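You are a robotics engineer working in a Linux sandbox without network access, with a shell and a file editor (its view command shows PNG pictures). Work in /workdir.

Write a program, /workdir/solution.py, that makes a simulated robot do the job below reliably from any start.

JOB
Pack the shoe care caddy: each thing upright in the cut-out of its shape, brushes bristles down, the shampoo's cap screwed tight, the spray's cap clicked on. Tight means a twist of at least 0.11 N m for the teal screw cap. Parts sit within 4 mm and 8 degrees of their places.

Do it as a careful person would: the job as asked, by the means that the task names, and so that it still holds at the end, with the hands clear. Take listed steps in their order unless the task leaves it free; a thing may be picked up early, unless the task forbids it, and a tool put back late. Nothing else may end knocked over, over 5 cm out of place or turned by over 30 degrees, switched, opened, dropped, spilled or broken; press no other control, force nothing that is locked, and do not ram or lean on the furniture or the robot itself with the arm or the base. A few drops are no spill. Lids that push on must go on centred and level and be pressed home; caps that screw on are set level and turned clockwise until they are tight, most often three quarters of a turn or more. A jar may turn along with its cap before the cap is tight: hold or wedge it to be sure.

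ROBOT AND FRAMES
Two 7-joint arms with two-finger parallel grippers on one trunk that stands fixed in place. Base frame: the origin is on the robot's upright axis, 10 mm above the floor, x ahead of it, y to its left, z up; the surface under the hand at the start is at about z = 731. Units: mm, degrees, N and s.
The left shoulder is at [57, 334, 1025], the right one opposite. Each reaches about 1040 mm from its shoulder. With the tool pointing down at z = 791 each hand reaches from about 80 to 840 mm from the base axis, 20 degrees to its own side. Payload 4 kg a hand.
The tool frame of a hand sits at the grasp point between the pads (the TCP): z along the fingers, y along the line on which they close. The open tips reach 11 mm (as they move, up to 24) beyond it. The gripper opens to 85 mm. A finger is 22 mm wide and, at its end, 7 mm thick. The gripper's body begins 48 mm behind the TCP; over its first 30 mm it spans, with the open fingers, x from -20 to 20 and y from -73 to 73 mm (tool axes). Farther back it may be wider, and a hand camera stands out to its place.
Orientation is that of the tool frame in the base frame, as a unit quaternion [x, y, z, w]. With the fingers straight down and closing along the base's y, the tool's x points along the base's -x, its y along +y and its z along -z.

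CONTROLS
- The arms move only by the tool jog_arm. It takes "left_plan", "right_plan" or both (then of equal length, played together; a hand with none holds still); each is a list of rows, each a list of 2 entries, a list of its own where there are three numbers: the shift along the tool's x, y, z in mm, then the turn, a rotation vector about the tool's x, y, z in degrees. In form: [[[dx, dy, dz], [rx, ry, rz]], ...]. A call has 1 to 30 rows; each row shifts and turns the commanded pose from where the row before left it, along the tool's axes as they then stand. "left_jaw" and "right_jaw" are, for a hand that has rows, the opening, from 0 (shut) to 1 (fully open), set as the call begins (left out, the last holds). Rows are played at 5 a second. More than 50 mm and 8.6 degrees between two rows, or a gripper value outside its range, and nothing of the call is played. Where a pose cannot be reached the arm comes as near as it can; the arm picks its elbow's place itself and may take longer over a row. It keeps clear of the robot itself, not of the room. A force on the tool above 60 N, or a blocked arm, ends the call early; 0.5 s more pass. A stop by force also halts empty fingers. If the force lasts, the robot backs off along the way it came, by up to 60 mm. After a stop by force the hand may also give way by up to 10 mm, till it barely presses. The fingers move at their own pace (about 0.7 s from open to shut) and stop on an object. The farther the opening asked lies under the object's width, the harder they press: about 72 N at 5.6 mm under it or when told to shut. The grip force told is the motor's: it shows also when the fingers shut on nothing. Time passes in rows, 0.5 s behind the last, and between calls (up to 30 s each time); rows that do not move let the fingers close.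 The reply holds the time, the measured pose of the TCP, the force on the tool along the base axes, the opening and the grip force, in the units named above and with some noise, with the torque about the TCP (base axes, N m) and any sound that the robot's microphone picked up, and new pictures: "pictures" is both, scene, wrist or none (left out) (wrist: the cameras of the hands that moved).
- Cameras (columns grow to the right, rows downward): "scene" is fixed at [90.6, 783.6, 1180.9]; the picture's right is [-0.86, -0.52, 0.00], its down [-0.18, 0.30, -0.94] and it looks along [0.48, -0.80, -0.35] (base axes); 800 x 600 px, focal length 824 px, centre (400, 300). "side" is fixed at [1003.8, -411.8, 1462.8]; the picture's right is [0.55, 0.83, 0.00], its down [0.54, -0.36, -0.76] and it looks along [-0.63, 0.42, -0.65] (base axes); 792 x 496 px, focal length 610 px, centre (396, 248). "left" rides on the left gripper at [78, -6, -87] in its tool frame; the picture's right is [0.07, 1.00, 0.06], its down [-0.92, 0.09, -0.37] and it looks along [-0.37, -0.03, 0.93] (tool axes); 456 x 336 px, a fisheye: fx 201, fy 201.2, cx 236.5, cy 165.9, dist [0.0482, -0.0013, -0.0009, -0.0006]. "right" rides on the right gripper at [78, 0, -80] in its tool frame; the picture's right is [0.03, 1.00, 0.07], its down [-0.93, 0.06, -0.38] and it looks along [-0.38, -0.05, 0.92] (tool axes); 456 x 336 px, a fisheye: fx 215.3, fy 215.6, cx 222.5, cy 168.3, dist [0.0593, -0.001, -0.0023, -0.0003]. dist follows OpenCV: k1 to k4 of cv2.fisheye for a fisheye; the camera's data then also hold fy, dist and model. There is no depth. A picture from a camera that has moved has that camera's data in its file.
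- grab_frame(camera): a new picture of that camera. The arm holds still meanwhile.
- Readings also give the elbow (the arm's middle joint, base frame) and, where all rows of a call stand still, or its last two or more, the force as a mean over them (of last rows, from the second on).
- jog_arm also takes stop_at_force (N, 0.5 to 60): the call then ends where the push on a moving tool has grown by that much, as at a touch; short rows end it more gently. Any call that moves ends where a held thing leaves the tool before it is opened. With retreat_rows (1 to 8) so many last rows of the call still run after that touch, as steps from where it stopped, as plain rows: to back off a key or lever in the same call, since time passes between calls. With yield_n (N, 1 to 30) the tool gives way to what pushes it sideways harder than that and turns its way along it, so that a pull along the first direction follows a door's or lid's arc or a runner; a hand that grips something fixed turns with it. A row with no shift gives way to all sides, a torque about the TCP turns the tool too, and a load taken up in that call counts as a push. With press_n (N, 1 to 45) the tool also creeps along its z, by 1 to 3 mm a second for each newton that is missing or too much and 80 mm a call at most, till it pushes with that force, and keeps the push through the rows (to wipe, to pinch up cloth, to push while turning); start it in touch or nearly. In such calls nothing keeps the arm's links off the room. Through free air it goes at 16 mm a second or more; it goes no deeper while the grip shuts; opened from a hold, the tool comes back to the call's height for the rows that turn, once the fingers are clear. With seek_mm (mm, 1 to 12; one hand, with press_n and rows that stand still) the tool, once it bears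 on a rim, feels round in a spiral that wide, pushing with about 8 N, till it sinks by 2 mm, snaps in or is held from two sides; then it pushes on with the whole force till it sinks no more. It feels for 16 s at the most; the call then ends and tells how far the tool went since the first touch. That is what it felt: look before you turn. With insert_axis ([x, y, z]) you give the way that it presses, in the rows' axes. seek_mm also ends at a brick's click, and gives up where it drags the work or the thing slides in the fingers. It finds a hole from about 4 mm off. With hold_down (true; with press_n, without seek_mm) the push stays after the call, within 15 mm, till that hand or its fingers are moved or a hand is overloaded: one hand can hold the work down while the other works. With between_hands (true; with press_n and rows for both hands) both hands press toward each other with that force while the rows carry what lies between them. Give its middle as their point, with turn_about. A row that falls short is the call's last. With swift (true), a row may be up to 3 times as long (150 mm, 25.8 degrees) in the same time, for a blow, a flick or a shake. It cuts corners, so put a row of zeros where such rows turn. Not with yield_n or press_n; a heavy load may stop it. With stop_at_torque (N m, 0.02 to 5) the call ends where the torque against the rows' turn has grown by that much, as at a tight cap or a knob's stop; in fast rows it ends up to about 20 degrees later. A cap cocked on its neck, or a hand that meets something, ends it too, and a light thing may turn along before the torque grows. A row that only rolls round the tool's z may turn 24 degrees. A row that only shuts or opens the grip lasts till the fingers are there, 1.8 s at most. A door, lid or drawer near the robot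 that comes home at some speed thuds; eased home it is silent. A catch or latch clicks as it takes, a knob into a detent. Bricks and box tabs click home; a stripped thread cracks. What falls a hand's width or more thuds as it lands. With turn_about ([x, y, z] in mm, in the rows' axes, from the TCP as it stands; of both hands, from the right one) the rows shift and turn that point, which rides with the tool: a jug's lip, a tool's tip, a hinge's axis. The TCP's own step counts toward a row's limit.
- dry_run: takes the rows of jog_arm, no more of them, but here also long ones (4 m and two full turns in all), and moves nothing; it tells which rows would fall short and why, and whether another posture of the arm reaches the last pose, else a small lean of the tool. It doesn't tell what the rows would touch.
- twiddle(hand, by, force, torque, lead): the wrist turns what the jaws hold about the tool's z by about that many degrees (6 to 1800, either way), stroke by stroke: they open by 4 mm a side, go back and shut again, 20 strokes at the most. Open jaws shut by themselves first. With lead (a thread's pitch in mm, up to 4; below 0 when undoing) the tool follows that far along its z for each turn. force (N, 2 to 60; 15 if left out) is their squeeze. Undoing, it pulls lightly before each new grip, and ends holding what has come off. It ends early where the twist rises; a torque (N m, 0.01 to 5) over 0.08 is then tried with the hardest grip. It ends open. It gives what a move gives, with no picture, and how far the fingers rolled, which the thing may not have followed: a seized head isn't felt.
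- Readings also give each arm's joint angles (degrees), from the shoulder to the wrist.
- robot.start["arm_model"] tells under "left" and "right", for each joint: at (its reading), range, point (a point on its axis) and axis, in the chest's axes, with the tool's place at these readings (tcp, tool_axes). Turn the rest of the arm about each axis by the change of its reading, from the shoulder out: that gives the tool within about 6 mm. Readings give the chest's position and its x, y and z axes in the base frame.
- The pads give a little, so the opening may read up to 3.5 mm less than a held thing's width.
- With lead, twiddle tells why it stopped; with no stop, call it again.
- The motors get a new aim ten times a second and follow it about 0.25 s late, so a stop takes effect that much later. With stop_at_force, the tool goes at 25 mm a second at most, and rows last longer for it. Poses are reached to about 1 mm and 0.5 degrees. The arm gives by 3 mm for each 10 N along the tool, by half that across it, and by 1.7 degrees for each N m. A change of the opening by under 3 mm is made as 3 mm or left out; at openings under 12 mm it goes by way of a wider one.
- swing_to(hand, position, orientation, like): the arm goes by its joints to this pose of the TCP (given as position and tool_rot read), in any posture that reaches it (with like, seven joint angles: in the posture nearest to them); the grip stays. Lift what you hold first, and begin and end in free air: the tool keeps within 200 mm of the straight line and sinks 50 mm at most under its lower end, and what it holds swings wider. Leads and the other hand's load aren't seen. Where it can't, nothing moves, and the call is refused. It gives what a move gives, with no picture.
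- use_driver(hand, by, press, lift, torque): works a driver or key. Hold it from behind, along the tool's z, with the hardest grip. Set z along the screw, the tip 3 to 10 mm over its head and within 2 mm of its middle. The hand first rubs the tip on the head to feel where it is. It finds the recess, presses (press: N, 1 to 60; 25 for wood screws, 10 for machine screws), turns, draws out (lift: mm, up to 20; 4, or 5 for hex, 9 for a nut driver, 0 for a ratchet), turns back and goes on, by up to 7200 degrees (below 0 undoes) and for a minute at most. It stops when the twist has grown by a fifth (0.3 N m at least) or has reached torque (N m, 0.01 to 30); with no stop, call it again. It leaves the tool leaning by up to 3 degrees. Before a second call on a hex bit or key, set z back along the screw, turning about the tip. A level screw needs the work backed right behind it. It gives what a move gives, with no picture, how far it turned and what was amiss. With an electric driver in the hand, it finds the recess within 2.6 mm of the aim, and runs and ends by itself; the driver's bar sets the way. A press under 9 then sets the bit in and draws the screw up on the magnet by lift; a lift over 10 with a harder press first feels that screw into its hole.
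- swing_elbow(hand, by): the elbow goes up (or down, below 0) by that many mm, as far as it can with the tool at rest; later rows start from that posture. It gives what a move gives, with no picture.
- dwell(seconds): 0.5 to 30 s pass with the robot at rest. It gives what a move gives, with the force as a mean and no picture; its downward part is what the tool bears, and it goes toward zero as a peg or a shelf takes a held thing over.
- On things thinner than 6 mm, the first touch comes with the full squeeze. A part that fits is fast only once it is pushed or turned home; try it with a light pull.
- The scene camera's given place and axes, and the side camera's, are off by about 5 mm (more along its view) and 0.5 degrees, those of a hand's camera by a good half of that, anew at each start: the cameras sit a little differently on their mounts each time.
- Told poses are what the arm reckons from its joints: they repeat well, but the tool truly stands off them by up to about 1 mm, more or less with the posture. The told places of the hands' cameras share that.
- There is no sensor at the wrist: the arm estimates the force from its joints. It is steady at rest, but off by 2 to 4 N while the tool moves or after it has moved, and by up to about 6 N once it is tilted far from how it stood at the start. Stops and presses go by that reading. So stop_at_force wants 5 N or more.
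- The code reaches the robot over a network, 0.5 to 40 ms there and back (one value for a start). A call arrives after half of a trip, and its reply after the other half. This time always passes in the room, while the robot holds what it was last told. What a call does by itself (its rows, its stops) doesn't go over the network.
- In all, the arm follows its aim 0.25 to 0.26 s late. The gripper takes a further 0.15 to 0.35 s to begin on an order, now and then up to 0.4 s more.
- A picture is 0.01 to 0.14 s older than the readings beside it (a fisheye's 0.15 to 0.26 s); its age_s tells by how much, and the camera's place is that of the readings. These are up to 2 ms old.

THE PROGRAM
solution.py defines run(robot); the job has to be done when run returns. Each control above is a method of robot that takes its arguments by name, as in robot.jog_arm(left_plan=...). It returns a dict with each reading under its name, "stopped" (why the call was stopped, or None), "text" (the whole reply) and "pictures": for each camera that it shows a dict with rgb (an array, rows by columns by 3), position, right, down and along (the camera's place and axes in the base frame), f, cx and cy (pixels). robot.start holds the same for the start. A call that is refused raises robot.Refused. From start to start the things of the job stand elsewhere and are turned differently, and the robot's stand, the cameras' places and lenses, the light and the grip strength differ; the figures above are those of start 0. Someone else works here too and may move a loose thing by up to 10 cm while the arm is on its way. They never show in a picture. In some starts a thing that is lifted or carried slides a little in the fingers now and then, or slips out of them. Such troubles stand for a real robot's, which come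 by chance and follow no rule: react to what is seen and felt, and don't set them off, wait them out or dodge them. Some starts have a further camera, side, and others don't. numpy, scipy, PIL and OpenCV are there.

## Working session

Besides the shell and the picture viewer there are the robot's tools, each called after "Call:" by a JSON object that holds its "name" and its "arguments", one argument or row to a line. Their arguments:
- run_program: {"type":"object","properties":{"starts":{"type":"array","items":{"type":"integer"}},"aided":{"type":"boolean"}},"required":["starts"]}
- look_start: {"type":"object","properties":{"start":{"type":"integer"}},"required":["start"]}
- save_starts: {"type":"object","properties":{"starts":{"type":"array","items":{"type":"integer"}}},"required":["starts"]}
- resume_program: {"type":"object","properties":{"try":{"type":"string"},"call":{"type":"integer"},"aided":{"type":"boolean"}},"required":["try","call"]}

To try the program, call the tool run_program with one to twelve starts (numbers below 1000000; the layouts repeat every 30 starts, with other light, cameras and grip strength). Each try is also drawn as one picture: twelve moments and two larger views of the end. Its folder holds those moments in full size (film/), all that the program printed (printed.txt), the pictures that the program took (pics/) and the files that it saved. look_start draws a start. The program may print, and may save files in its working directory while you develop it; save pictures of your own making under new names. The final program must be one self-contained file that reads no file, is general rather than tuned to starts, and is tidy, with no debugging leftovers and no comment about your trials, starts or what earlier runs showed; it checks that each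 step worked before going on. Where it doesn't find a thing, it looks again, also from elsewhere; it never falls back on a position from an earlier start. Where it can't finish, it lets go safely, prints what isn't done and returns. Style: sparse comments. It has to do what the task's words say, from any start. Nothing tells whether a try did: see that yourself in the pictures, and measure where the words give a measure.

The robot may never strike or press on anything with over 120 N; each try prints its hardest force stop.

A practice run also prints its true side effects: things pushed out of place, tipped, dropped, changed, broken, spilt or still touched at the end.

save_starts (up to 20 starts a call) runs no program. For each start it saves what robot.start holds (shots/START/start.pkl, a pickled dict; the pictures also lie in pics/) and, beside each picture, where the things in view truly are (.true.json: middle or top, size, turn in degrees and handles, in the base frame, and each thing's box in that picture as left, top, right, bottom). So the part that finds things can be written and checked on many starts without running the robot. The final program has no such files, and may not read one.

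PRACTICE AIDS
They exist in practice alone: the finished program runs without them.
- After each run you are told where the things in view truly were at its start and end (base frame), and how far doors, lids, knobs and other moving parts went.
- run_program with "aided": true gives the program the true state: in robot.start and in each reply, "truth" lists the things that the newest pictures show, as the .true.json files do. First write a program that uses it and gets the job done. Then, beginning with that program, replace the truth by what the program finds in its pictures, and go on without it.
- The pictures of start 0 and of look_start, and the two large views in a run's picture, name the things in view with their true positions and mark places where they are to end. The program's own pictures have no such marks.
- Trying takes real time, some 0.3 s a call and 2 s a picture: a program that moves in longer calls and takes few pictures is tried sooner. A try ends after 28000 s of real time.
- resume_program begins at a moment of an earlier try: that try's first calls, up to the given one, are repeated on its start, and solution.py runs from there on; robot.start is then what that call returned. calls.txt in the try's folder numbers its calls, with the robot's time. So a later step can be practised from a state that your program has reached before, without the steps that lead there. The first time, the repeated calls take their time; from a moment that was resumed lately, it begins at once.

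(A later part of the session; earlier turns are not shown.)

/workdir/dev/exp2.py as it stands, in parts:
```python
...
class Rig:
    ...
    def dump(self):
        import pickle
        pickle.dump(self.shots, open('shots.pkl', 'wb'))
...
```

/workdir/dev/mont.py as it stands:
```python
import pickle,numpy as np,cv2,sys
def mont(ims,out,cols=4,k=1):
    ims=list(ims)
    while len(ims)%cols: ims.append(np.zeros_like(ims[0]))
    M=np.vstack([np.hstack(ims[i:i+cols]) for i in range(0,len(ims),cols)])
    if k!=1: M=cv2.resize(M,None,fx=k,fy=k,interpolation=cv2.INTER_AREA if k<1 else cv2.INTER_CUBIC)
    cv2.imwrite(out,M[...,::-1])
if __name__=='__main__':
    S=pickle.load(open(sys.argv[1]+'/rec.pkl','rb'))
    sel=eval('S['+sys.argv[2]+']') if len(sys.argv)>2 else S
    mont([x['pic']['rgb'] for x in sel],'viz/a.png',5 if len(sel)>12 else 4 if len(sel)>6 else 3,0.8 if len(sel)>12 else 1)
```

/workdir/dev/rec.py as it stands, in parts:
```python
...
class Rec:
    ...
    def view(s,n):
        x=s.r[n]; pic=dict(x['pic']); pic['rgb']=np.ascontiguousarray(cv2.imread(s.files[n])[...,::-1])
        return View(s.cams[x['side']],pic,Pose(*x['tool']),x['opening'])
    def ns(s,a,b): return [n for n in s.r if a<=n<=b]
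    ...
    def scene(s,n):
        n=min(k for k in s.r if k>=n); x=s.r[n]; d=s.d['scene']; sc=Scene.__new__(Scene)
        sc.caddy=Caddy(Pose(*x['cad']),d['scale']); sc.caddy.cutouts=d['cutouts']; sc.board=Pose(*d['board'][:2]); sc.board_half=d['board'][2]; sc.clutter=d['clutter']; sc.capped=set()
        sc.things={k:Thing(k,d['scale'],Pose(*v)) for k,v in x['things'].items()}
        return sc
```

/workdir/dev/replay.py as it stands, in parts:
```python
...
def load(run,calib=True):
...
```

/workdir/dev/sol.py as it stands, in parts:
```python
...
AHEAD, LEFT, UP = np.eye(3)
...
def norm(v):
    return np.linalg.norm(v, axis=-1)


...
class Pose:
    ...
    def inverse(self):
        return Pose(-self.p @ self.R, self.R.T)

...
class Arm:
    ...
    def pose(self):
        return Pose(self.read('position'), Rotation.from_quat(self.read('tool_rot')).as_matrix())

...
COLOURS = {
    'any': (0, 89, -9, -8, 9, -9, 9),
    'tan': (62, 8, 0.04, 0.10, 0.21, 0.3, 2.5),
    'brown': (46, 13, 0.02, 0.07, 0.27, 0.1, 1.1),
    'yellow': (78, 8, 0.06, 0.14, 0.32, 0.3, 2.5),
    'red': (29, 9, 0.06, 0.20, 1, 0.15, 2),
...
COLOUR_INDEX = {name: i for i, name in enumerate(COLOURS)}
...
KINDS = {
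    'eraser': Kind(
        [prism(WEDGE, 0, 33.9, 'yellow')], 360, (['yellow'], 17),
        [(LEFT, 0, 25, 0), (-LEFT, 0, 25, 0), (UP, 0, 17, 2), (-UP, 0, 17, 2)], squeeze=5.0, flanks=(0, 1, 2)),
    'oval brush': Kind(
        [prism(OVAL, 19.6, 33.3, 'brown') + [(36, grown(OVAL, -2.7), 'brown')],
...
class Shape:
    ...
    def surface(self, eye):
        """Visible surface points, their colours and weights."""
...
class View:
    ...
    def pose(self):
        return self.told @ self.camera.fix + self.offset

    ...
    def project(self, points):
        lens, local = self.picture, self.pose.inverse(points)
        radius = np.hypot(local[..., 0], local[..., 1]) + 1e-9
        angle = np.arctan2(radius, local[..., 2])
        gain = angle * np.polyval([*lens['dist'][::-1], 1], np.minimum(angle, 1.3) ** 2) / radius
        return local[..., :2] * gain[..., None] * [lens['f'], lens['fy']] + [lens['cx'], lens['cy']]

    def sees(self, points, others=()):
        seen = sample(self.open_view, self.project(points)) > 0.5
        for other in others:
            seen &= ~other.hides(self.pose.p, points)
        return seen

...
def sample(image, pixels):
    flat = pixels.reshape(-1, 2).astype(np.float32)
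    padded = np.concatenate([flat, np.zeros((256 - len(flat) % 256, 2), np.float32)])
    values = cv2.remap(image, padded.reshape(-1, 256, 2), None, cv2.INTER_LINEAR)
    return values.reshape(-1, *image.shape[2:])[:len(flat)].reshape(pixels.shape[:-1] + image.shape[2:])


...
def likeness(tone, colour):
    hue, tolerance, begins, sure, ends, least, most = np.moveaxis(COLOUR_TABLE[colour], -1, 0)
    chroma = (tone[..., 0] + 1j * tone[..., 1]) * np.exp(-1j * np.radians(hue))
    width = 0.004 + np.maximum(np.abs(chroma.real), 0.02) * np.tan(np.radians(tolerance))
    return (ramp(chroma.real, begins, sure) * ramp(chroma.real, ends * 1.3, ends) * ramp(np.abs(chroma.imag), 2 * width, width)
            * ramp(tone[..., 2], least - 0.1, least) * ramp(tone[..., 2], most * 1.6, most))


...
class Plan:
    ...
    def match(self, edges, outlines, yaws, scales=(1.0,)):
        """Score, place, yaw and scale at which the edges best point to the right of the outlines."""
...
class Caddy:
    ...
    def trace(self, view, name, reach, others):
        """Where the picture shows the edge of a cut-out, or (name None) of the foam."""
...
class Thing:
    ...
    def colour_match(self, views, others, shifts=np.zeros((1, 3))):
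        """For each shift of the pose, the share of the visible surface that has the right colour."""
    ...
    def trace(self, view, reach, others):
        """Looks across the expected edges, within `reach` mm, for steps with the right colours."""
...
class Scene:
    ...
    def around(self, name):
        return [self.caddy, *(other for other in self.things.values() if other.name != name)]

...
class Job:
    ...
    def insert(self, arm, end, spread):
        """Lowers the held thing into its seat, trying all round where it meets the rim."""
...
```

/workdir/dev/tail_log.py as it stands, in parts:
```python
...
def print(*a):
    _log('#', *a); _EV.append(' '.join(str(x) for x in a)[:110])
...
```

Call:
{"name": "run_program", "arguments": {
  "starts": [17,10,12,16,2,3,4,5],
  "aided": true
}}

```text
start 17: the program ran to its end; ended at 902 s after 459 calls; force stops 0; side effects: none; picture: runs/017_start17/film.png
truly, at the start (base frame, mm): shoe care caddy middle [685.0, 20.0, 772.0], turned 178.0 degrees; shoe shampoo bottle middle [697.0, 232.0, 809.0], turned -15.0 degrees; rain guard spray can middle [746.0, -326.0, 817.0], turned 28.0 degrees; whitener stick middle [743.0, 196.0, 798.0], turned -19.0 degrees; red lace packet middle [489.0, -403.0, 787.0], turned 6.0 degrees; long sole brush middle [615.0, -382.0, 776.0], turned 42.0 degrees; oval soft brush middle [703.0, 331.0, 776.0], turned -116.0 degrees; yellow suede eraser middle [488.0, -190.0, 775.0], turned -90.0 degrees; leather wax tin middle [437.0, 25.0, 773.0], turned -158.0 degrees; teal screw cap middle [606.0, 284.0, 767.0], turned 93.0 degrees; white spray cap middle [422.0, -149.0, 773.0], turned -68.0 degrees; care kit work board middle [596.0, -8.0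, 751.0], turned -91.0 degrees; red brush pot middle [736.0, 591.0, 787.0], turned 89.0 degrees
truly, at the end (base frame, mm): shoe care caddy middle [686.0, 20.0, 772.0], turned 177.0 degrees; shoe shampoo bottle middle [779.0, -38.0, 822.0], turned -5.0 degrees; rain guard spray can middle [703.0, -35.0, 830.0], turned 40.0 degrees; whitener stick middle [640.0, -32.0, 810.0], turned -62.0 degrees; red lace packet middle [580.0, -30.0, 799.0], turned -93.0 degrees; long sole brush middle [750.0, 73.0, 789.0], turned -3.0 degrees; oval soft brush middle [766.0, 17.0, 789.0], turned 177.0 degrees; yellow suede eraser middle [671.0, 24.0, 788.0], turned 177.0 degrees; leather wax tin middle [592.0, 63.0, 786.0], turned -160.0 degrees; teal screw cap middle [779.0, -38.0, 871.0], turned 43.0 degrees; white spray cap middle [703.0, -35.0, 880.0], turned -115.0 degrees; green brush pot middle [734.0, 475.0, 787.0], turned 119.0 degrees; red brush pot middle [736.0, 591.0, 787.0], turned 89.0 degrees; dish soap flip lid middle [867.0, 473.0, 1025.0], turned to 88.0 degrees (shut 0.0, open 150.0)
truly, parts that move: dish soap flip lid turns from 0 (shut) to 150 (open) degrees: 88 at the start, 88 to 88 on the way, 88 at the end; white left trainer tongue turns from 0 (shut) to 150 (open) degrees: 45.8 at the start, 45.8 to 45.8 on the way, 45.8 at the end
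calls 459 t 902 real 1003 cpu 21 | eraser gap 13 |  brush gap 11 | twist 0.01 | twist 0.74 | press home | heard: snap | The caddy is packed and both caps are on.

start 10: the program ran to its end; ended at 1335 s after 770 calls; force stops 0; side effects: none; picture: runs/017_start10/film.png
truly, at the start (base frame, mm): shoe care caddy middle [576.0, -78.0, 733.0], turned -89.0 degrees; shoe shampoo bottle middle [680.0, 118.0, 768.0], turned -152.0 degrees; rain guard spray can middle [367.0, -257.0, 775.0], turned -113.0 degrees; whitener stick middle [360.0, 190.0, 757.0], turned -148.0 degrees; red lace packet middle [596.0, -370.0, 747.0], turned -98.0 degrees; long sole brush middle [422.0, -100.0, 737.0], turned 59.0 degrees; oval soft brush middle [500.0, 119.0, 737.0], turned -17.0 degrees; yellow suede eraser middle [657.0, -259.0, 736.0], turned -31.0 degrees; leather wax tin middle [494.0, 278.0, 734.0], turned -43.0 degrees; teal screw cap middle [711.0, -32.0, 720.0], turned -98.0 degrees; white spray cap middle [460.0, -360.0, 734.0], turned 105.0 degrees; dish soap flip lid middle [747.0, 412.0, 967.0], turned to 88.0 degrees (shut 0.0, open 150.0); green brush pot middle [629.0, 385.0, 748.0], turned 61.0 degrees; care kit work board middle [512.0, -73.0, 714.0], turned -90.0 degrees; dish soap bottle middle [766.0, 419.0, 828.0], turned -158.0 degrees; red brush pot middle [633.0, 488.0, 748.0], turned 90.0 degrees
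truly, at the end (base frame, mm): shoe care caddy middle [576.0, -78.0, 733.0], turned -89.0 degrees; shoe shampoo bottle middle [625.0, 13.0, 780.0], turned -88.0 degrees; rain guard spray can middle [626.0, -59.0, 787.0], turned -113.0 degrees; whitener stick middle [627.0, -117.0, 769.0], turned -149.0 degrees; red lace packet middle [628.0, -174.0, 758.0], turned -89.0 degrees; long sole brush middle [522.0, -21.0, 749.0], turned 91.0 degrees; oval soft brush middle [574.0, -2.0, 749.0], turned -89.0 degrees; yellow suede eraser middle [572.0, -92.0, 748.0], turned -89.0 degrees; leather wax tin middle [541.0, -168.0, 746.0], turned -41.0 degrees; teal screw cap middle [801.0, 97.0, 720.0], turned 119.0 degrees; white spray cap middle [626.0, -59.0, 834.0], turned 106.0 degrees; care kit work board middle [512.0, -73.0, 714.0], turned -90.0 degrees; red brush pot middle [633.0, 488.0, 748.0], turned 90.0 degrees; dish soap flip lid middle [747.0, 412.0, 967.0], turned to 88.0 degrees (shut 0.0, open 150.0); green brush pot middle [629.0, 385.0, 748.0], turned 61.0 degrees; dish soap bottle middle [766.0, 419.0, 828.0], turned -158.0 degrees
truly, parts that move: dish soap flip lid turns from 0 (shut) to 150 (open) degrees: 88 at the start, 88 to 88 on the way, 88 at the end; white left trainer tongue turns from 0 (shut) to 150 (open) degrees: 45.9 at the start, 45.9 to 45.9 on the way, 45.9 at the end
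calls 770 t 1335 real 1396 cpu 62 |  stick gap 12 | make room screw cap | heard: snap | slid ew cap 9 | ew cap gap 11*2 | ew cap gap 12*6 | ew cap gap 11 | ew cap gap 12*2 | ew cap gap 11 | ew cap gap 12*6 | ew cap gap 11 | ew cap gap 12 | ew cap gap 11*4 | 623 SETBACK the screw cap did not go into its place | ew cap gap 84 | 699 SETBACK the screw cap was not found | 770 SETBACK the screw cap was not found |                   ^^^^^^^^^^^^^^^^^^^^^^^^^^^^^^^^^^^^^^^
RuntimeError: too many setbacks

start 12: the program ran to its end; ended at 939 s after 463 calls; force stops 0; side effects: none; picture: runs/017_start12/film.png
truly, at the start (base frame, mm): shoe care caddy middle [684.0, -152.0, 792.0], turned -88.0 degrees; shoe shampoo bottle middle [473.0, -177.0, 830.0], turned -17.0 degrees; rain guard spray can middle [664.0, -544.0, 838.0], turned -28.0 degrees; whitener stick middle [792.0, 89.0, 818.0], turned 71.0 degrees; red lace packet middle [767.0, -444.0, 807.0], turned -109.0 degrees; long sole brush middle [615.0, -366.0, 796.0], turned -155.0 degrees; oval soft brush middle [605.0, 182.0, 796.0], turned -34.0 degrees; yellow suede eraser middle [436.0, -380.0, 795.0], turned 48.0 degrees; leather wax tin middle [603.0, 97.0, 793.0], turned 178.0 degrees; teal screw cap middle [451.0, 119.0, 787.0], turned 77.0 degrees; white spray cap middle [510.0, -443.0, 793.0], turned 4.0 degrees; care kit work board middle [617.0, -141.0, 771.0], turned -92.0 degrees
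truly, at the end (base frame, mm): shoe care caddy middle [685.0, -154.0, 792.0], turned -89.0 degrees; shoe shampoo bottle middle [738.0, -56.0, 842.0], turned -92.0 degrees; rain guard spray can middle [740.0, -134.0, 850.0], turned -178.0 degrees; whitener stick middle [741.0, -197.0, 831.0], turned 92.0 degrees; red lace packet middle [742.0, -258.0, 819.0], turned -89.0 degrees; long sole brush middle [628.0, -92.0, 809.0], turned -89.0 degrees; oval soft brush middle [683.0, -71.0, 809.0], turned -89.0 degrees; yellow suede eraser middle [681.0, -168.0, 808.0], turned -89.0 degrees; leather wax tin middle [647.0, -251.0, 806.0], turned 119.0 degrees; teal screw cap middle [738.0, -56.0, 892.0], turned -44.0 degrees; white spray cap middle [740.0, -134.0, 901.0], turned 20.0 degrees; red brush pot middle [770.0, 461.0, 807.0], turned 88.0 degrees
truly, parts that move: white left trainer tongue turns from 0 (shut) to 150 (open) degrees: 45.9 at the start, 45.9 to 45.9 on the way, 45.9 at the end; dish soap flip lid turns from 0 (shut) to 150 (open) degrees: 88 at the start, 88 to 88 on the way, 88 at the end
calls 463 t 939 real 1022 cpu 35 | slid eraser 2 | ax tin gap 12 |  stick gap 12 | stopped in row 7 (right hand): the held thing left the tool; | 233 SETBACK the lace packet slipped out of the fingers | packet gap 16 | slid hampoo 5 | twist 0.29 | press home | heard: snap | The caddy is packed and both caps are on.

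start 16: the program ran to its end; ended at 894 s after 462 calls; force stops 0; side effects: none; picture: runs/017_start16/film.png
truly, at the start (base frame, mm): shoe care caddy middle [704.0, -34.0, 718.0], turned -103.0 degrees; shoe shampoo bottle middle [514.0, 58.0, 752.0], turned 115.0 degrees; rain guard spray can middle [514.0, -394.0, 759.0], turned -103.0 degrees; whitener stick middle [666.0, 144.0, 742.0], turned -58.0 degrees; red lace packet middle [628.0, -389.0, 731.0], turned -70.0 degrees; long sole brush middle [664.0, -258.0, 721.0], turned 117.0 degrees; oval soft brush middle [798.0, 279.0, 721.0], turned -174.0 degrees; yellow suede eraser middle [535.0, 141.0, 721.0], turned 109.0 degrees; leather wax tin middle [516.0, -188.0, 719.0], turned -121.0 degrees; teal screw cap middle [612.0, 302.0, 713.0], turned 145.0 degrees; white spray cap middle [811.0, -277.0, 719.0], turned 35.0 degrees; care kit work board middle [648.0, -50.0, 698.0], turned -90.0 degrees; red brush pot middle [728.0, 475.0, 731.0], turned 118.0 degrees
truly, at the end (base frame, mm): shoe care caddy middle [704.0, -34.0, 718.0], turned -103.0 degrees; shoe shampoo bottle middle [772.0, 41.0, 764.0], turned 74.0 degrees; rain guard spray can middle [756.0, -29.0, 771.0], turned 4.0 degrees; whitener stick middle [743.0, -84.0, 753.0], turned -103.0 degrees; red lace packet middle [732.0, -139.0, 743.0], turned -13.0 degrees; long sole brush middle [666.0, 33.0, 733.0], turned 77.0 degrees; oval soft brush middle [720.0, 38.0, 733.0], turned 77.0 degrees; yellow suede eraser middle [698.0, -46.0, 732.0], turned -102.0 degrees; leather wax tin middle [648.0, -113.0, 730.0], turned -134.0 degrees; teal screw cap middle [772.0, 41.0, 809.0], turned 92.0 degrees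; white spray cap middle [756.0, -29.0, 818.0], turned 81.0 degrees; red brush pot middle [728.0, 475.0, 731.0], turned 118.0 degrees
truly, parts that move: white left trainer tongue turns from 0 (shut) to 150 (open) degrees: 45.9 at the start, 45.9 to 45.9 on the way, 45.9 at the end; dish soap flip lid turns from 0 (shut) to 150 (open) degrees: 88 at the start, 88 to 88 on the way, 88 at the end
calls 462 t 894 real 1014 cpu 21 | packet gap 13*5 | packet gap 12 | twist -0.02 | twist 0.02 | twist 0.19 | slid ay cap 2 | press home | heard: snap | The caddy is packed and both caps are on.

start 2: the program ran to its end; ended at 900 s after 459 calls; force stops 0; side effects: none; picture: runs/017_start2/film.png
truly, at the start (base frame, mm): shoe care caddy middle [578.0, -120.0, 709.0], turned -96.0 degrees; shoe shampoo bottle middle [614.0, 111.0, 743.0], turned 52.0 degrees; rain guard spray can middle [611.0, -360.0, 751.0], turned 63.0 degrees; whitener stick middle [547.0, 96.0, 733.0], turned 15.0 degrees; red lace packet middle [351.0, -280.0, 722.0], turned 42.0 degrees; long sole brush middle [399.0, -349.0, 713.0], turned 108.0 degrees; oval soft brush middle [422.0, 35.0, 713.0], turned 168.0 degrees; yellow suede eraser middle [428.0, -453.0, 712.0], turned 141.0 degrees; leather wax tin middle [354.0, -96.0, 710.0], turned 162.0 degrees; teal screw cap middle [464.0, 185.0, 704.0], turned 70.0 degrees; white spray cap middle [410.0, -153.0, 710.0], turned -160.0 degrees; green brush pot middle [639.0, 304.0, 722.0], turned 105.0 degrees; dish soap flip lid middle [800.0, 339.0, 937.0], turned to 88.0 degrees (shut 0.0, open 150.0); care kit work board middle [506.0, -126.0, 690.0], turned -96.0 degrees; white left trainer tongue middle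 [837.0, -214.0, 823.0], turned to 45.9 degrees (shut 0.0, open 150.0); dish soap bottle middle [821.0, 333.0, 801.0], turned 165.0 degrees
truly, at the end (base frame, mm): shoe care caddy middle [578.0, -120.0, 709.0], turned -96.0 degrees; shoe shampoo bottle middle [636.0, -38.0, 755.0], turned 82.0 degrees; rain guard spray can middle [629.0, -108.0, 762.0], turned 59.0 degrees; whitener stick middle [623.0, -166.0, 744.0], turned -34.0 degrees; red lace packet middle [619.0, -220.0, 734.0], turned 174.0 degrees; long sole brush middle [532.0, -57.0, 724.0], turned 84.0 degrees; oval soft brush middle [585.0, -46.0, 724.0], turned 84.0 degrees; yellow suede eraser middle [573.0, -133.0, 723.0], turned -95.0 degrees; leather wax tin middle [533.0, -205.0, 722.0], turned -141.0 degrees; teal screw cap middle [636.0, -38.0, 800.0], turned 62.0 degrees; white spray cap middle [630.0, -108.0, 809.0], turned -165.0 degrees; red brush pot middle [697.0, 407.0, 722.0], turned 69.0 degrees; green brush pot middle [639.0, 304.0, 722.0], turned 105.0 degrees; dish soap flip lid middle [800.0, 339.0, 937.0], turned to 88.0 degrees (shut 0.0, open 150.0)
truly, parts that move: dish soap flip lid turns from 0 (shut) to 150 (open) degrees: 88 at the start, 88 to 88 on the way, 88 at the end; white left trainer tongue turns from 0 (shut) to 150 (open) degrees: 45.9 at the start, 45.9 to 45.9 on the way, 45.9 at the end
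calls 459 t 900 real 956 cpu 24 | stopped in row 4 (right hand): the held thing left the tool; | 126 SETBACK the sole brush slipped out of the fingers | slid  brush 3 |  stick gap 10 | twist 0.01 | twist 0.00 | twist 0.12 | twist 0.49 | press home | heard: snap | The caddy is packed and both caps are on.

start 3: the program ran to its end; ended at 1219 s after 567 calls; force stops 0; side effects: none; picture: runs/017_start3/film.png
truly, at the start (base frame, mm): shoe care caddy middle [669.0, -21.0, 775.0], turned -87.0 degrees; shoe shampoo bottle middle [426.0, 217.0, 812.0], turned -104.0 degrees; rain guard spray can middle [704.0, -257.0, 820.0], turned -15.0 degrees; whitener stick middle [686.0, 177.0, 801.0], turned 101.0 degrees; red lace packet middle [495.0, -327.0, 789.0], turned -159.0 degrees; long sole brush middle [662.0, -400.0, 779.0], turned 156.0 degrees; oval soft brush middle [558.0, 339.0, 779.0], turned -87.0 degrees; yellow suede eraser middle [481.0, -169.0, 778.0], turned -147.0 degrees; leather wax tin middle [633.0, 163.0, 776.0], turned 155.0 degrees; teal screw cap middle [491.0, 126.0, 770.0], turned -167.0 degrees; white spray cap middle [541.0, -404.0, 776.0], turned -74.0 degrees; care kit work board middle [608.0, -23.0, 754.0], turned -87.0 degrees
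truly, at the end (base frame, mm): shoe care caddy middle [670.0, -21.0, 775.0], turned -88.0 degrees; shoe shampoo bottle middle [720.0, 76.0, 824.0], turned -91.0 degrees; rain guard spray can middle [723.0, 0.0, 832.0], turned 139.0 degrees; whitener stick middle [725.0, -62.0, 813.0], turned 93.0 degrees; red lace packet middle [727.0, -122.0, 802.0], turned -178.0 degrees; long sole brush middle [612.0, 40.0, 791.0], turned 93.0 degrees; oval soft brush middle [667.0, 60.0, 791.0], turned -88.0 degrees; yellow suede eraser middle [666.0, -36.0, 790.0], turned -88.0 degrees; leather wax tin middle [635.0, -116.0, 788.0], turned 112.0 degrees; teal screw cap middle [720.0, 76.0, 873.0], turned -168.0 degrees; white spray cap middle [541.0, -404.0, 776.0], turned -74.0 degrees; care kit work board middle [608.0, -24.0, 754.0], turned -87.0 degrees; white left trainer tongue middle [974.0, -66.0, 898.0], turned to 45.8 degrees (shut 0.0, open 150.0); white left trainer middle [1006.0, -69.0, 833.0], turned -173.0 degrees; dish soap flip lid middle [873.0, 478.0, 1007.0], turned to 88.0 degrees (shut 0.0, open 150.0); yellow soap tub middle [972.0, 375.0, 791.0], turned 138.0 degrees
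truly, parts that move: dish soap flip lid turns from 0 (shut) to 150 (open) degrees: 88 at the start, 88 to 88 on the way, 88 at the end; white left trainer tongue turns from 0 (shut) to 150 (open) degrees: 45.8 at the start, 45.8 to 45.8 on the way, 45.8 at the end
calls 567 t 1218 real 1278 cpu 70 | 111 SETBACK the spray cap was not found | 162 SETBACK the oval brush is no longer where it was | twist -0.01 | twist 0.23 | 567 SETBACK the spray cap was not found |                   ^^^^^^^^^^^^^^^^^^^^^^^^^^^^^^^^^^^^^^^
RuntimeError: too many setbacks

start 4: the program ran to its end; ended at 847 s after 430 calls; force stops 0; side effects: none; picture: runs/017_start4/film.png
truly, at the start (base frame, mm): shoe care caddy middle [693.0, 20.0, 713.0], turned 101.0 degrees; shoe shampoo bottle middle [701.0, 378.0, 747.0], turned -32.0 degrees; rain guard spray can middle [514.0, -320.0, 754.0], turned -84.0 degrees; whitener stick middle [669.0, 264.0, 737.0], turned 22.0 degrees; red lace packet middle [574.0, -312.0, 726.0], turned -12.0 degrees; long sole brush middle [493.0, 125.0, 717.0], turned -17.0 degrees; oval soft brush middle [599.0, 377.0, 717.0], turned 152.0 degrees; yellow suede eraser middle [453.0, -25.0, 716.0], turned 45.0 degrees; leather wax tin middle [717.0, 279.0, 714.0], turned 44.0 degrees; teal screw cap middle [545.0, 330.0, 708.0], turned 93.0 degrees; white spray cap middle [646.0, -277.0, 714.0], turned 140.0 degrees; dish soap flip lid middle [842.0, 472.0, 927.0], turned to 88.0 degrees (shut 0.0, open 150.0); care kit work board middle [597.0, 33.0, 694.0], turned -90.0 degrees; green brush pot middle [756.0, 477.0, 729.0], turned 63.0 degrees; red brush pot middle [720.0, 579.0, 729.0], turned 90.0 degrees; dish soap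 bottle middle [857.0, 486.0, 798.0], turned -138.0 degrees
truly, at the end (base frame, mm): shoe care caddy middle [697.0, 20.0, 713.0], turned 99.0 degrees; shoe shampoo bottle middle [662.0, -74.0, 758.0], turned -84.0 degrees; rain guard spray can middle [651.0, -5.0, 765.0], turned -60.0 degrees; whitener stick middle [642.0, 51.0, 748.0], turned 40.0 degrees; red lace packet middle [633.0, 106.0, 738.0], turned -81.0 degrees; long sole brush middle [756.0, -29.0, 728.0], turned 99.0 degrees; oval soft brush middle [709.0, -53.0, 728.0], turned -81.0 degrees; yellow suede eraser middle [699.0, 33.0, 727.0], turned 99.0 degrees; leather wax tin middle [718.0, 112.0, 726.0], turned 68.0 degrees; teal screw cap middle [662.0, -74.0, 803.0], turned 83.0 degrees; white spray cap middle [651.0, -5.0, 811.0], turned 134.0 degrees; red brush pot middle [720.0, 579.0, 729.0], turned 90.0 degrees; green brush pot middle [756.0, 477.0, 729.0], turned 63.0 degrees
truly, parts that move: dish soap flip lid turns from 0 (shut) to 150 (open) degrees: 88 at the start, 88 to 88 on the way, 88 at the end; white left trainer tongue turns from 0 (shut) to 150 (open) degrees: 45.9 at the start, 45.9 to 45.9 on the way, 45.9 at the end
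calls 430 t 847 real 911 cpu 30 |  brush gap 11 |  brush gap 12 | twist 0.09 | twist 0.51 | press home | heard: snap | The caddy is packed and both caps are on.

start 5: the program ran to its end; ended at 898 s after 452 calls; force stops 0; side effects: none; picture: runs/017_start5/film.png
truly, at the start (base frame, mm): shoe care caddy middle [639.0, -22.0, 791.0], turned -85.0 degrees; shoe shampoo bottle middle [727.0, 335.0, 829.0], turned 48.0 degrees; rain guard spray can middle [751.0, -314.0, 837.0], turned -25.0 degrees; whitener stick middle [744.0, 288.0, 817.0], turned -98.0 degrees; red lace packet middle [459.0, -269.0, 806.0], turned -87.0 degrees; long sole brush middle [539.0, -245.0, 795.0], turned 125.0 degrees; oval soft brush middle [412.0, -28.0, 795.0], turned -90.0 degrees; yellow suede eraser middle [435.0, 130.0, 794.0], turned -25.0 degrees; leather wax tin middle [562.0, 236.0, 792.0], turned -115.0 degrees; teal screw cap middle [605.0, 336.0, 785.0], turned -146.0 degrees; white spray cap middle [419.0, -156.0, 792.0], turned 93.0 degrees; care kit work board middle [587.0, -17.0, 769.0], turned -88.0 degrees; red brush pot middle [648.0, 585.0, 811.0], turned 74.0 degrees; dish soap flip lid middle [846.0, 546.0, 1042.0], turned to 88.0 degrees (shut 0.0, open 150.0); green brush pot middle [745.0, 516.0, 811.0], turned 85.0 degrees; dish soap bottle middle [866.0, 533.0, 892.0], turned 147.0 degrees
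truly, at the end (base frame, mm): shoe care caddy middle [639.0, -22.0, 791.0], turned -85.0 degrees; shoe shampoo bottle middle [685.0, 81.0, 842.0], turned 92.0 degrees; rain guard spray can middle [693.0, 2.0, 850.0], turned 70.0 degrees; whitener stick middle [698.0, -61.0, 830.0], turned 156.0 degrees; red lace packet middle [703.0, -124.0, 818.0], turned -85.0 degrees; long sole brush middle [577.0, 37.0, 808.0], turned 95.0 degrees; oval soft brush middle [632.0, 62.0, 808.0], turned -85.0 degrees; yellow suede eraser middle [636.0, -37.0, 807.0], turned -85.0 degrees; leather wax tin middle [608.0, -122.0, 805.0], turned 105.0 degrees; teal screw cap middle [685.0, 81.0, 892.0], turned -144.0 degrees; white spray cap middle [693.0, 2.0, 902.0], turned 43.0 degrees; red brush pot middle [648.0, 585.0, 811.0], turned 74.0 degrees; green brush pot middle [745.0, 516.0, 811.0], turned 85.0 degrees; dish soap flip lid middle [846.0, 546.0, 1042.0], turned to 88.0 degrees (shut 0.0, open 150.0)
truly, parts that move: dish soap flip lid turns from 0 (shut) to 150 (open) degrees: 88 at the start, 88 to 88 on the way, 88 at the end; white left trainer tongue turns from 0 (shut) to 150 (open) degrees: 45.9 at the start, 45.9 to 45.9 on the way, 45.9 at the end
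calls 452 t 898 real 1003 cpu 31 | slid eraser 3 | slid  brush 3 | slid  stick 17 | slid  stick 0 | slid  stick 14 |  stick gap -8 | twist 0.23 | press home | heard: snap | The caddy is packed and both caps are on.
```

```bash
cd /workdir; cat dev/l.sh; cat dev/rec.py; grep -n "examine\|survey\|SETBACK" runs/017_start3/log.txt | cut -c1-170 | head -30
```

```text
# usage: l.sh RUN from to [all]  -> log lines between call numbers
awk -v a=$2 -v b=$3 '$1>=a && $1<=b' runs/$1/log.txt | sed -e 's/; the commanded pose[^|]*//' -e 's/stopped in row \([0-9]*\) ([a-z]* hand): /STOP\1 /' -e 's/the force on the tool changed by as much as was asked/FORCE/' -e 's/the torque grew by the amount asked/TORQUE/' -e 's/| q .*//' -e 's/  */ /g' -e "s/'//g" | if [ -z "$4" ]; then grep -v '^ *[0-9]* [0-9.]* \. '; else grep -v ' look '; fi
from replay import *
class Rec:
    def __init__(s,run):
        s.run='runs/'+run; d=s.d=pickle.load(open(s.run+'/rec.pkl','rb')); s.r={x['n']:x for x in d['rec']}; s.cams={}
        s.files=dict(zip(s.r,sorted((f for f in glob.glob(s.run+'/pics/*.png') if '/000_' not in f),key=lambda f:int(os.path.basename(f).split('_')[0]))))
        for k,(p,R,g) in d['cams'].items():
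            c=s.cams[k]=Camera(None); c.fix=Pose(p,R); c.grey=g
    def view(s,n):
        x=s.r[n]; pic=dict(x['pic']); pic['rgb']=np.ascontiguousarray(cv2.imread(s.files[n])[...,::-1])
        return View(s.cams[x['side']],pic,Pose(*x['tool']),x['opening'])
    def ns(s,a,b): return [n for n in s.r if a<=n<=b]
    def views(s,a,b): return [s.view(n) for n in s.ns(a,b)]
    def scene(s,n):
        n=min(k for k in s.r if k>=n); x=s.r[n]; d=s.d['scene']; sc=Scene.__new__(Scene)
        sc.caddy=Caddy(Pose(*x['cad']),d['scale']); sc.caddy.cutouts=d['cutouts']; sc.board=Pose(*d['board'][:2]); sc.board_half=d['board'][2]; sc.clutter=d['clutter']; sc.capped=set()
        sc.things={k:Thing(k,d['scale'],Pose(*v)) for k,v in x['things'].items()}
        return sc
52:  49  132.7 < examine shampoo at [426.2 217.2 812.3] tilt 0 sc 0.56 | err [0.2 0.2 0.3] tilt 0 yaw 0.0 belief 0.56 
59:  55  151.6 < examine whitener stick at [686.4 177.3 801. ] tilt 0 sc 0.58 | err [ 0.4  0.3 -0. ] tilt 0 yaw -0.9 belief 0.58 
68:  63  172.0 < examine spray can at [ 704.4 -257.3  820.3] tilt 0 sc 0.45 | err [ 0.4 -0.3  0.3] tilt 0 yaw 0.0 belief 0.45 
77:  71  190.8 < examine spray cap at [359.8 416.7 763.5] tilt 0 sc 0.24 | err [-181.2  820.7  -12.5] tilt 0 yaw 0.0 belief 0.22 
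106:  96  240.1 < examine spray cap at [ 391.4 -207.5  768.7] tilt 90 sc 0.45 | err [-149.6  196.5   -7.3] tilt 0 yaw 0.0 belief 0.40 
114: 103  259.1 < examine spray cap at [383.1  16.5 771. ] tilt 91 sc 0.52 | err [-157.9  420.5   -5. ] tilt 0 yaw 0.0 belief 0.48 
123: 111  279.6 < examine spray cap at [374.7 193.1 773.1] tilt 89 sc 0.53 | err [-166.3  597.1   -2.9] tilt 0 yaw 0.0 belief 0.48 
124: 111  279.6 ! SETBACK the spray cap was not found
133: 119  300.8 < survey scale 1.029 acket 0.80 ampoo 0.56 stick 0.58 brush 0.66 raser 0.72 x tin 0.64 brush 0.66 w cap 0.69 y can 0.45 y cap 0.35
143: 127  325.2 < examine eraser at [ 480.6 -168.5  778.2] tilt 0 sc 0.58 | err [-0.4  0.5  0.2] tilt 0 yaw 0.2 belief 0.58 
177: 150  366.6 < examine eraser at [665.2 -35.3 789.9] tilt 0 sc 0.70 | err [-0.8  0.7 -0.1] tilt 0 yaw 0.5 belief 0.70 goal miss [ 0.5 -0.4 -0.6]
187: 158  386.8 < examine oval brush at [557.8 339.5 779.6] tilt 0 sc 0.77 | err [-0.2  0.5  0.6] tilt 0 yaw 0.3 belief 0.77 
194: 162  390.9 ! SETBACK the oval brush is no longer where it was
205: 171  412.3 < examine oval brush at [468.4 303.7 779.6] tilt 0 sc 0.83 | err [-0.6  0.7  0.6] tilt 0 yaw -0.9 belief 0.83 
213: 178  428.5 < examine oval brush at [468.6 303.2 779.5] tilt 0 sc 0.79 | err [-0.4  0.2  0.5] tilt 0 yaw -0.4 belief 0.79 
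247: 201  465.0 < examine oval brush at [665.8  60.9 789.6] tilt 0 sc 0.84 | err [-0.2  0.9 -1.4] tilt 0 yaw -0.5 belief 0.84 goal miss [ 0.4 -0.5 -0.1]
257: 209  483.9 < examine sole brush at [ 662.6 -399.2  779.5] tilt 0 sc 0.70 | err [0.6 0.8 0.5] tilt 0 yaw 0.7 belief 0.70 
291: 232  525.9 < examine sole brush at [610.8  40.2 791.3] tilt 0 sc 0.65 | err [-0.2  1.2  0.3] tilt 0 yaw 0.1 belief 0.65 goal miss [ 0.5  0.2 -0.2]
301: 240  547.1 < examine wax tin at [633.  163.6 776.3] tilt 0 sc 0.77 | err [-0.   0.6  0.3] tilt 0 yaw 0.0 belief 0.77 
337: 265  594.7 < examine wax tin at [ 635.2 -116.8  788.8] tilt 0 sc 0.83 | err [ 0.2 -0.8  0.8] tilt 0 yaw 0.0 belief 0.83 goal miss [ 0.7 -0.   0.3]
346: 272  613.1 < examine whitener stick at [686.4 177.5 801. ] tilt 0 sc 0.59 | err [0.4 0.5 0. ] tilt 0 yaw 0.1 belief 0.59 
380: 295  651.9 < examine whitener stick at [725.1 -60.6 813.8] tilt 0 sc 0.60 | err [0.1 0.4 0.8] tilt 0 yaw -0.6 belief 0.60 goal miss [ 0.2 -0.1  0.6]
390: 303  672.9 < examine lace packet at [ 495.5 -326.2  789.9] tilt 0 sc 0.82 | err [0.5 0.8 0.9] tilt 0 yaw 0.4 belief 0.82 
424: 326  711.3 < examine lace packet at [ 727.1 -121.2  801.8] tilt 0 sc 0.81 | err [ 0.1  0.8 -0.2] tilt 0 yaw 0.2 belief 0.81 goal miss [-0.4  0.5  0.2]
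434: 334  730.9 < examine shampoo at [426.1 217.4 812.2] tilt 0 sc 0.57 | err [0.1 0.4 0.2] tilt 0 yaw 0.8 belief 0.57 
468: 357  772.7 < examine shampoo at [718.3  77.2 824.4] tilt 0 sc 0.62 | err [-0.7  0.2  0.4] tilt 0 yaw 0.1 belief 0.62 goal miss [0.2 0.3 0.2]
478: 365  793.5 < examine screw cap at [490.7 126.8 769.5] tilt 0 sc 0.80 | err [-0.3  0.8 -0.5] tilt 0 yaw 0.0 belief 0.80 
511: 387  821.2 < examine screw cap at [719.   77.  878.7] tilt 0 sc 0.70 | err [ 0.  -0.   0.7] tilt 0 yaw 0.0 belief 0.70 goal miss [-0.3 -0.4  5.7]
573: 440  971.0 < examine screw cap at [719.5  77.  871.7] tilt 0 sc 0.73 | err [-0.5  1.  -1.3] tilt 0 yaw 0.0 belief 0.73 goal miss [-0.6 -0.  -0.2]
583: 448  991.0 < examine spray can at [ 704.4 -256.9  820.3] tilt 0 sc 0.46 | err [0.4 0.1 0.3] tilt 0 yaw 0.0 belief 0.46 
```

```bash
cd /workdir; export OMP_NUM_THREADS=1 OPENBLAS_NUM_THREADS=1; cat dev/replay.py | head -70; cat > /tmp/a.py <<'EOF'
import sys; sys.path.insert(0,'/workdir/dev')
from rec import *
R=Rec('017_start3'); sc=R.scene(125)
print({k:c.grey for k,c in R.cams.items()})
P=np.array([541,-404,776.])
ims=[]
for n in R.ns(1,120):
    v=R.view(n)
    if v.sees(P[None])[0] and norm(v.pose.p-P)<450:
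        px=v.project(P+14*UP); print(n,R.r[n]['side'],norm(v.pose.p-P).round(),sample(v.tone,px[None]),sample(v.rgb,px[None]))
        ims.append(v.picture['rgb'][...,::-1])
cv2.imwrite('/tmp/v.png',np.hstack(ims[:3]))
EOF
python /tmp/a.py
```

```text
import sys,pickle,glob,os,time; sys.path.insert(0,'/workdir/dev')
from sol import *
import sol
from mont import mont
np.set_printoptions(suppress=True,precision=2,linewidth=200)
TN={'shampoo':'shoe shampoo bottle','spray can':'rain guard spray can','whitener stick':'whitener stick','lace packet':'red lace packet','sole brush':'long sole brush','oval brush':'oval soft brush','eraser':'yellow suede eraser','wax tin':'leather wax tin','screw cap':'teal screw cap','spray cap':'white spray cap'}
RUNS=['runs/011_start19']+sorted(glob.glob('runs/012_start*'))
def load(run,calib=True):
    S=pickle.load(open(run+'/rec.pkl','rb'))
    cams={s:Camera(None) for s in ('left','right')}
    views=[View(cams[x['side']],x['pic'],Pose(*x['tool']),x['opening']) for x in S]
    T=S[-1]['truth']; c=T['shoe care caddy']; s=(c['size'][0]+c['size'][1])/470
    cad=Caddy(Pose(np.r_[c['centre'][:2],c['foot_top_z'][0]+26*s],rz(c['yaw'])),s)
    if calib:
        cad.calibrate(views[:18],(8,5,3,2)); cad.find_cutouts(views[:18]); cad.calibrate(views[:18],(3,2,2,1.5)); cad.balance(views[:18])
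    return views,cad,T,s
def true_pose(T,name):
    t=T[TN[name]]
    return Pose(np.r_[t['centre'][:2],T['shoe care caddy']['foot_top_z'][0]],rz(t['yaw'])),t['tilt']
def err(th,T):
    t=T[TN[th.name]];c=th.corners
    mid=th.centre
    return '%-15s sc %.2f d %s tilt %3.0f/%-3.0f yaw %5.1f'%(th.name,th.score,(mid-t['centre']).round(1),th.pose.tilt,t['tilt'],wrap(heading(th.pose.R[:,0])-t['yaw'],th.kind.symmetry) if th.kind.symmetry and t['tilt']<45 else 0)
def crop(v,things,centre,half=75,n=300):
    uv=v.project(centre); k=n/2/(half*v.picture['f']/norm(centre-v.pose.p))
    M=np.array([[k,0,n/2-k*uv[0]],[0,k,n/2-k*uv[1]]])
    im=cv2.warpAffine(v.picture['rgb'],M,(n,n),flags=cv2.INTER_CUBIC)
    im=(255*(im/255)**.8).astype(np.uint8)
    for th in things:
        for q in v.project(th.pose(th.shape.contour(th.pose.inverse(v.pose.p))[0]))*k+M[:,2]:
            cv2.circle(im,tuple((q*16).round().astype(int)),8,(255,0,255),-1,cv2.LINE_AA,4)
    return im
def load20():
    S=[x for x in pickle.load(open('runs/005_start20/shots.pkl','rb')) if x['cam']!='scene']
    cams={s:Camera(None) for s in ('left','right')}
    V=[View(cams[x['cam']],x['pic'],Pose(np.array(x['state'][x['cam']+'_position']),Rotation.from_quat(x['state'][x['cam']+'_tool_rot']).as_matrix()),85.) for x in S]
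    T=S[-1]['truth']; c=T['shoe care caddy']; s=842/780
    cad=Caddy(Pose(np.r_[c['centre'][:2],c['foot_top_z'][0]+26*s],rz(c['yaw'])),s)
    cad.calibrate(V,(8,5,3,2)); cad.find_cutouts(V); cad.calibrate(V,(3,2,2,1.5)); cad.balance(V)
    return V,[x['tag'] for x in S],cad,T
{'left': array([0.71, 0.73, 0.69], dtype=float32), 'right': array([0.71, 0.68, 0.71], dtype=float32)}
4 right 419.0 [[-0.01  0.01  1.35]] [[0.96 0.94 0.92]]
20 right 395.0 [[-0.01  0.02  1.4 ]] [[0.99 0.98 0.95]]
22 right 326.0 [[-0.01  0.02  1.38]] [[0.99 0.97 0.95]]
58 right 386.0 [[-0.01  0.01  1.42]] [[1.   0.99 1.  ]]
86 right 388.0 [[-0.01  0.01  1.41]] [[1.   0.99 0.98]]
88 right 321.0 [[-0.01  0.01  1.41]] [[0.99 0.99 0.98]]
92 right 276.0 [[-0.01  0.02  1.33]] [[0.95 0.93 0.91]]
94 right 306.0 [[-0.01  0.01  1.42]] [[1.   0.99 0.99]]
98 right 352.0 [[-0.01  0.02  1.39]] [[1.   0.97 0.95]]
100 right 358.0 [[-0.01  0.01  1.41]] [[1.   0.98 0.99]]
```

View /tmp/v.png

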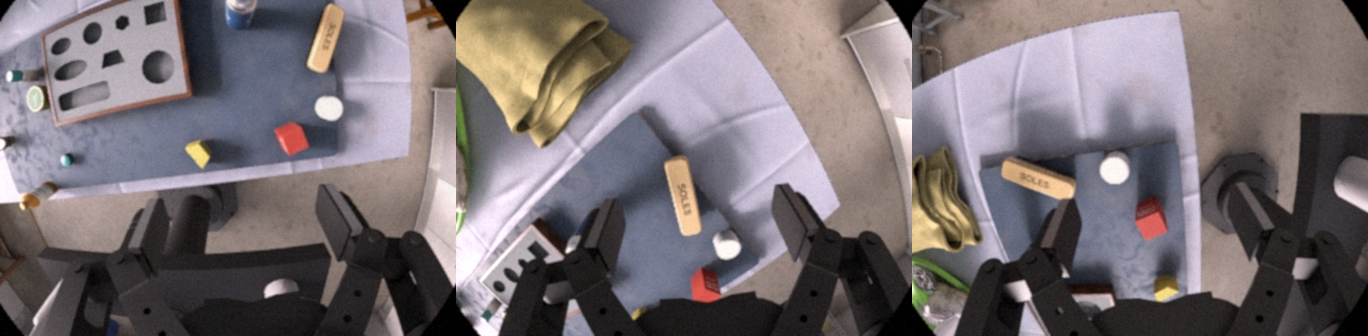

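```bash
cd /workdir; export OMP_NUM_THREADS=1 OPENBLAS_NUM_THREADS=1; ls runs; cat > dev/exams.py <<'EOF'
from rec import *
import re
def runs(first=13):
    return [os.path.basename(r) for r in sorted(glob.glob('runs/*_start*')) if int(os.path.basename(r)[:3])>=first and os.path.exists(r+'/log.txt') and os.path.exists(r+'/rec.pkl')]
def exams(run,R=None):
    """(n, name, good, views, scene, thing) for each examine of a run"""
    R=R or Rec(run); looks=[]
    for l in open('runs/'+run+'/log.txt'):
        if '.   look' in l: looks.append(int(l.split()[0]))
        m=re.match(r' *(\d+) .*< examine (.*) at \[(.*?)\] tilt (\d+) .* err \[(.*?)\]',l)
        if m:
            n=int(m[1]); name=m[2]; c=np.array(m[3].split(),float); e=np.array(m[5].split(),float)
            if not any(k>n for k in R.r): continue
            sc=R.scene(n+1); th=sc.things.get(name)
            if th is not None and norm(th.centre-c)<1 and norm(e)<4:
                yield n,name,[R.view(k) for k in looks[-3:]],sc,th
def parts(th,views,others):
    _, _, misses, merit, weights, span = map(np.concatenate, zip(*[th.trace(v, 2.0, others) for v in views]))
    return (merit * np.exp(-misses ** 2 / (span ** 2 + 1))) @ weights / max(weights.sum(), 5), th.colour_match(views,others)[0]
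if __name__=='__main__':
    S=[]
    for run in runs():
        try: R=Rec(run)
        except Exception as e: print(run,e); continue
        row={}
        for n,name,views,sc,th in exams(run,R):
            o=sc.around(name); row.setdefault(name,[]).append(parts(th,views,o))
            for v in views:
                pts,col,w=th.shape.surface(th.pose.inverse(v.pose.p)); pts=th.pose(pts); ok=v.sees(pts,o)
                rgb=sample(cv2.GaussianBlur(v.rgb,(0,0),.7),v.project(pts[ok]))
                S.append((run,name,col[ok],w[ok],rgb,v.camera.grey))
        print('%-12s'%run,' '.join('%s %2.0f/%2.0f'%(k[:2]+k[-2:],*(100*np.min(row[k],0))) if k in row else ' '*10 for k in KINDS),flush=True)
    pickle.dump(S,open('/tmp/col.pkl','wb'))
EOF
python dev/exams.py
```

```text
003_start19
004_start0
005_start20
006_start0
007_start0
007_start28
008_start14
008_start30
009_start16
009_start19
010_start100
010_start101
010_start107
010_start109
010_start110
010_start113
010_start116
010_start119
010_start19
010_start91
010_start96
010_start98
011_start19
012_start100
012_start101
012_start107
012_start109
012_start110
012_start113
012_start116
012_start119
012_start91
012_start96
012_start98
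013_start0
014_start0
015_start8
016_start1
016_start17
016_start19
016_start6
017_start10
017_start12
017_start16
017_start17
017_start2
017_start3
017_start4
017_start5
013_start0   erer 87/99 ovsh 59/95 sosh 79/98 wain 68/86 whck 51/85 laet 68/97 shoo 58/90 scap 58/89 span 43/62 spap 53/94
015_start8   erer 70/99 ovsh 65/95 sosh 72/98 wain 72/84 whck 53/90 laet 69/98 shoo 57/90 scap 59/90 span 41/66 spap 60/97
016_start1   erer 75/99 ovsh 57/98 sosh 46/94 wain 72/88 whck 41/72 laet 74/98 shoo 54/85 scap 50/88 span 33/62 spap 49/78
016_start17  erer 84/100 ovsh 68/99 sosh 77/98 wain 68/87 whck 55/93 laet 78/98 shoo 62/89                                 
016_start19  erer 67/95 ovsh 47/90 sosh 53/97 wain 65/88 whck 42/78 laet 77/96 shoo 51/84 scap 47/87 span 35/62 spap 55/94
016_start6   erer 68/99 ovsh 47/97 sosh 60/96 wain 68/86 whck 48/89 laet 64/95 shoo 53/89 scap 56/87 span 37/68 spap 55/98
017_start10  erer 73/97 ovsh 60/97 sosh 66/93 wain 71/84 whck 51/82 laet 72/95 shoo 56/88 scap 60/92 span 42/64 spap 54/92
017_start12  erer 74/97 ovsh 60/95 sosh 57/97 wain 70/87 whck 49/86 laet 66/97 shoo 56/90 scap 51/88 span 34/69 spap 55/92
017_start16  erer 80/99 ovsh 68/95 sosh 73/97 wain 69/88 whck 54/86 laet 82/99 shoo 59/87 scap 55/88 span 42/69 spap 52/96
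017_start17  erer 79/99 ovsh 67/99 sosh 74/98 wain 71/88 whck 55/91 laet 72/98 shoo 54/91 scap 48/89 span 43/76 spap 64/98
017_start2   erer 83/99 ovsh 63/96 sosh 61/99 wain 67/86 whck 50/90 laet 75/97 shoo 56/86 scap 53/89 span 38/60 spap 58/92
017_start3   erer 46/74 ovsh 61/97 sosh 53/71 wain 67/89 whck 45/75 laet 68/98 shoo 43/72 scap 57/89 span 31/65           
017_start4   erer 84/98 ovsh 58/97 sosh 65/96 wain 57/84 whck 51/88 laet 74/98 shoo 55/88 scap 51/87 span 45/61 spap 60/92
017_start5   erer 76/99 ovsh 67/99 sosh 72/98 wain 71/86 whck 50/84 laet 61/98 shoo 58/89 scap 53/90 span 45/65 spap 54/95
```

```bash
cd /workdir; export OMP_NUM_THREADS=1 OPENBLAS_NUM_THREADS=1; cat > dev/t_scatter.py <<'EOF'
from rec import *
S=pickle.load(open('/tmp/col.pkl','rb'))
def tone(rgb,grey):
    r,g,b=(rgb/grey).T; t=r+g+b
    return np.c_[(r-g)/(t+.3),((r+g)/2-b)/(t+.3),t/3]
tiles=[]
for cname,i in COLOUR_INDEX.items():
    if cname=='any': continue
    T=np.concatenate([np.c_[tone(rgb[col==i],grey),rgb[col==i].max(1)] for run,name,col,w,rgb,grey in S if (col==i).any()])
    lim=0.1 if cname in('white','steel','label','black','bristle') else 0.45
    n=290; ax=np.linspace(-lim,lim,n); G=np.stack([*np.meshgrid(ax,-ax),np.full((n,n),np.median(T[:,2])),np.zeros((n,n))],-1)
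    im=np.repeat((255-60*likeness(G,i))[...,None],3,2).astype(np.uint8); im[n//2]=180; im[:,n//2]=180
    for t in T[np.random.default_rng(0).permutation(len(T))[:5000]]:
        x,y=int((t[0]/lim+1)*n/2),int((1-t[1]/lim)*n/2)
        if 0<=x<n and 0<=y<n: im[y,x]=(0,0,255) if t[3]>.93 else (0,150,0) if t[2]<COLOURS[cname][5] else (255,0,0) if t[2]>COLOURS[cname][6] else (0,0,0)
    cv2.putText(im,'%s %.2f'%(cname,lim),(4,14),0,.5,(0,0,0)); im[0]=0; im[:,0]=0; tiles.append(im)
tiles.append(tiles[0]*0)
cv2.imwrite('/tmp/v.png',np.vstack([np.hstack(tiles[k:k+5]) for k in (0,5,10)]))
print({(r,tuple(g.round(2).tolist())) for r,_,_,_,_,g in S}.__len__())
for r,g in sorted({(r,tuple(np.round(g.astype(float),2).tolist())) for r,_,_,_,_,g in S}): print(r,g,end='; ')
EOF
python dev/t_scatter.py
```

```text
28
013_start0 (0.49, 0.48, 0.51); 013_start0 (0.49, 0.54, 0.57); 015_start8 (0.45, 0.47, 0.46); 015_start8 (0.45, 0.48, 0.44); 016_start1 (0.5, 0.56, 0.54); 016_start1 (0.56, 0.55, 0.54); 016_start17 (0.46, 0.51, 0.51); 016_start17 (0.51, 0.52, 0.56); 016_start19 (0.49, 0.53, 0.53); 016_start19 (0.5, 0.56, 0.52); 016_start6 (0.48, 0.49, 0.53); 016_start6 (0.5, 0.52, 0.59); 017_start10 (0.53, 0.57, 0.57); 017_start10 (0.55, 0.57, 0.57); 017_start12 (0.44, 0.46, 0.48); 017_start12 (0.58, 0.56, 0.59); 017_start16 (0.44, 0.47, 0.48); 017_start16 (0.52, 0.54, 0.51); 017_start17 (0.46, 0.51, 0.51); 017_start17 (0.5, 0.51, 0.55); 017_start2 (0.56, 0.56, 0.56); 017_start2 (0.56, 0.57, 0.61); 017_start3 (0.71, 0.68, 0.71); 017_start3 (0.71, 0.73, 0.69); 017_start4 (0.49, 0.47, 0.46); 017_start4 (0.53, 0.55, 0.54); 017_start5 (0.53, 0.52, 0.54); 017_start5 (0.58, 0.64, 0.65); 
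```

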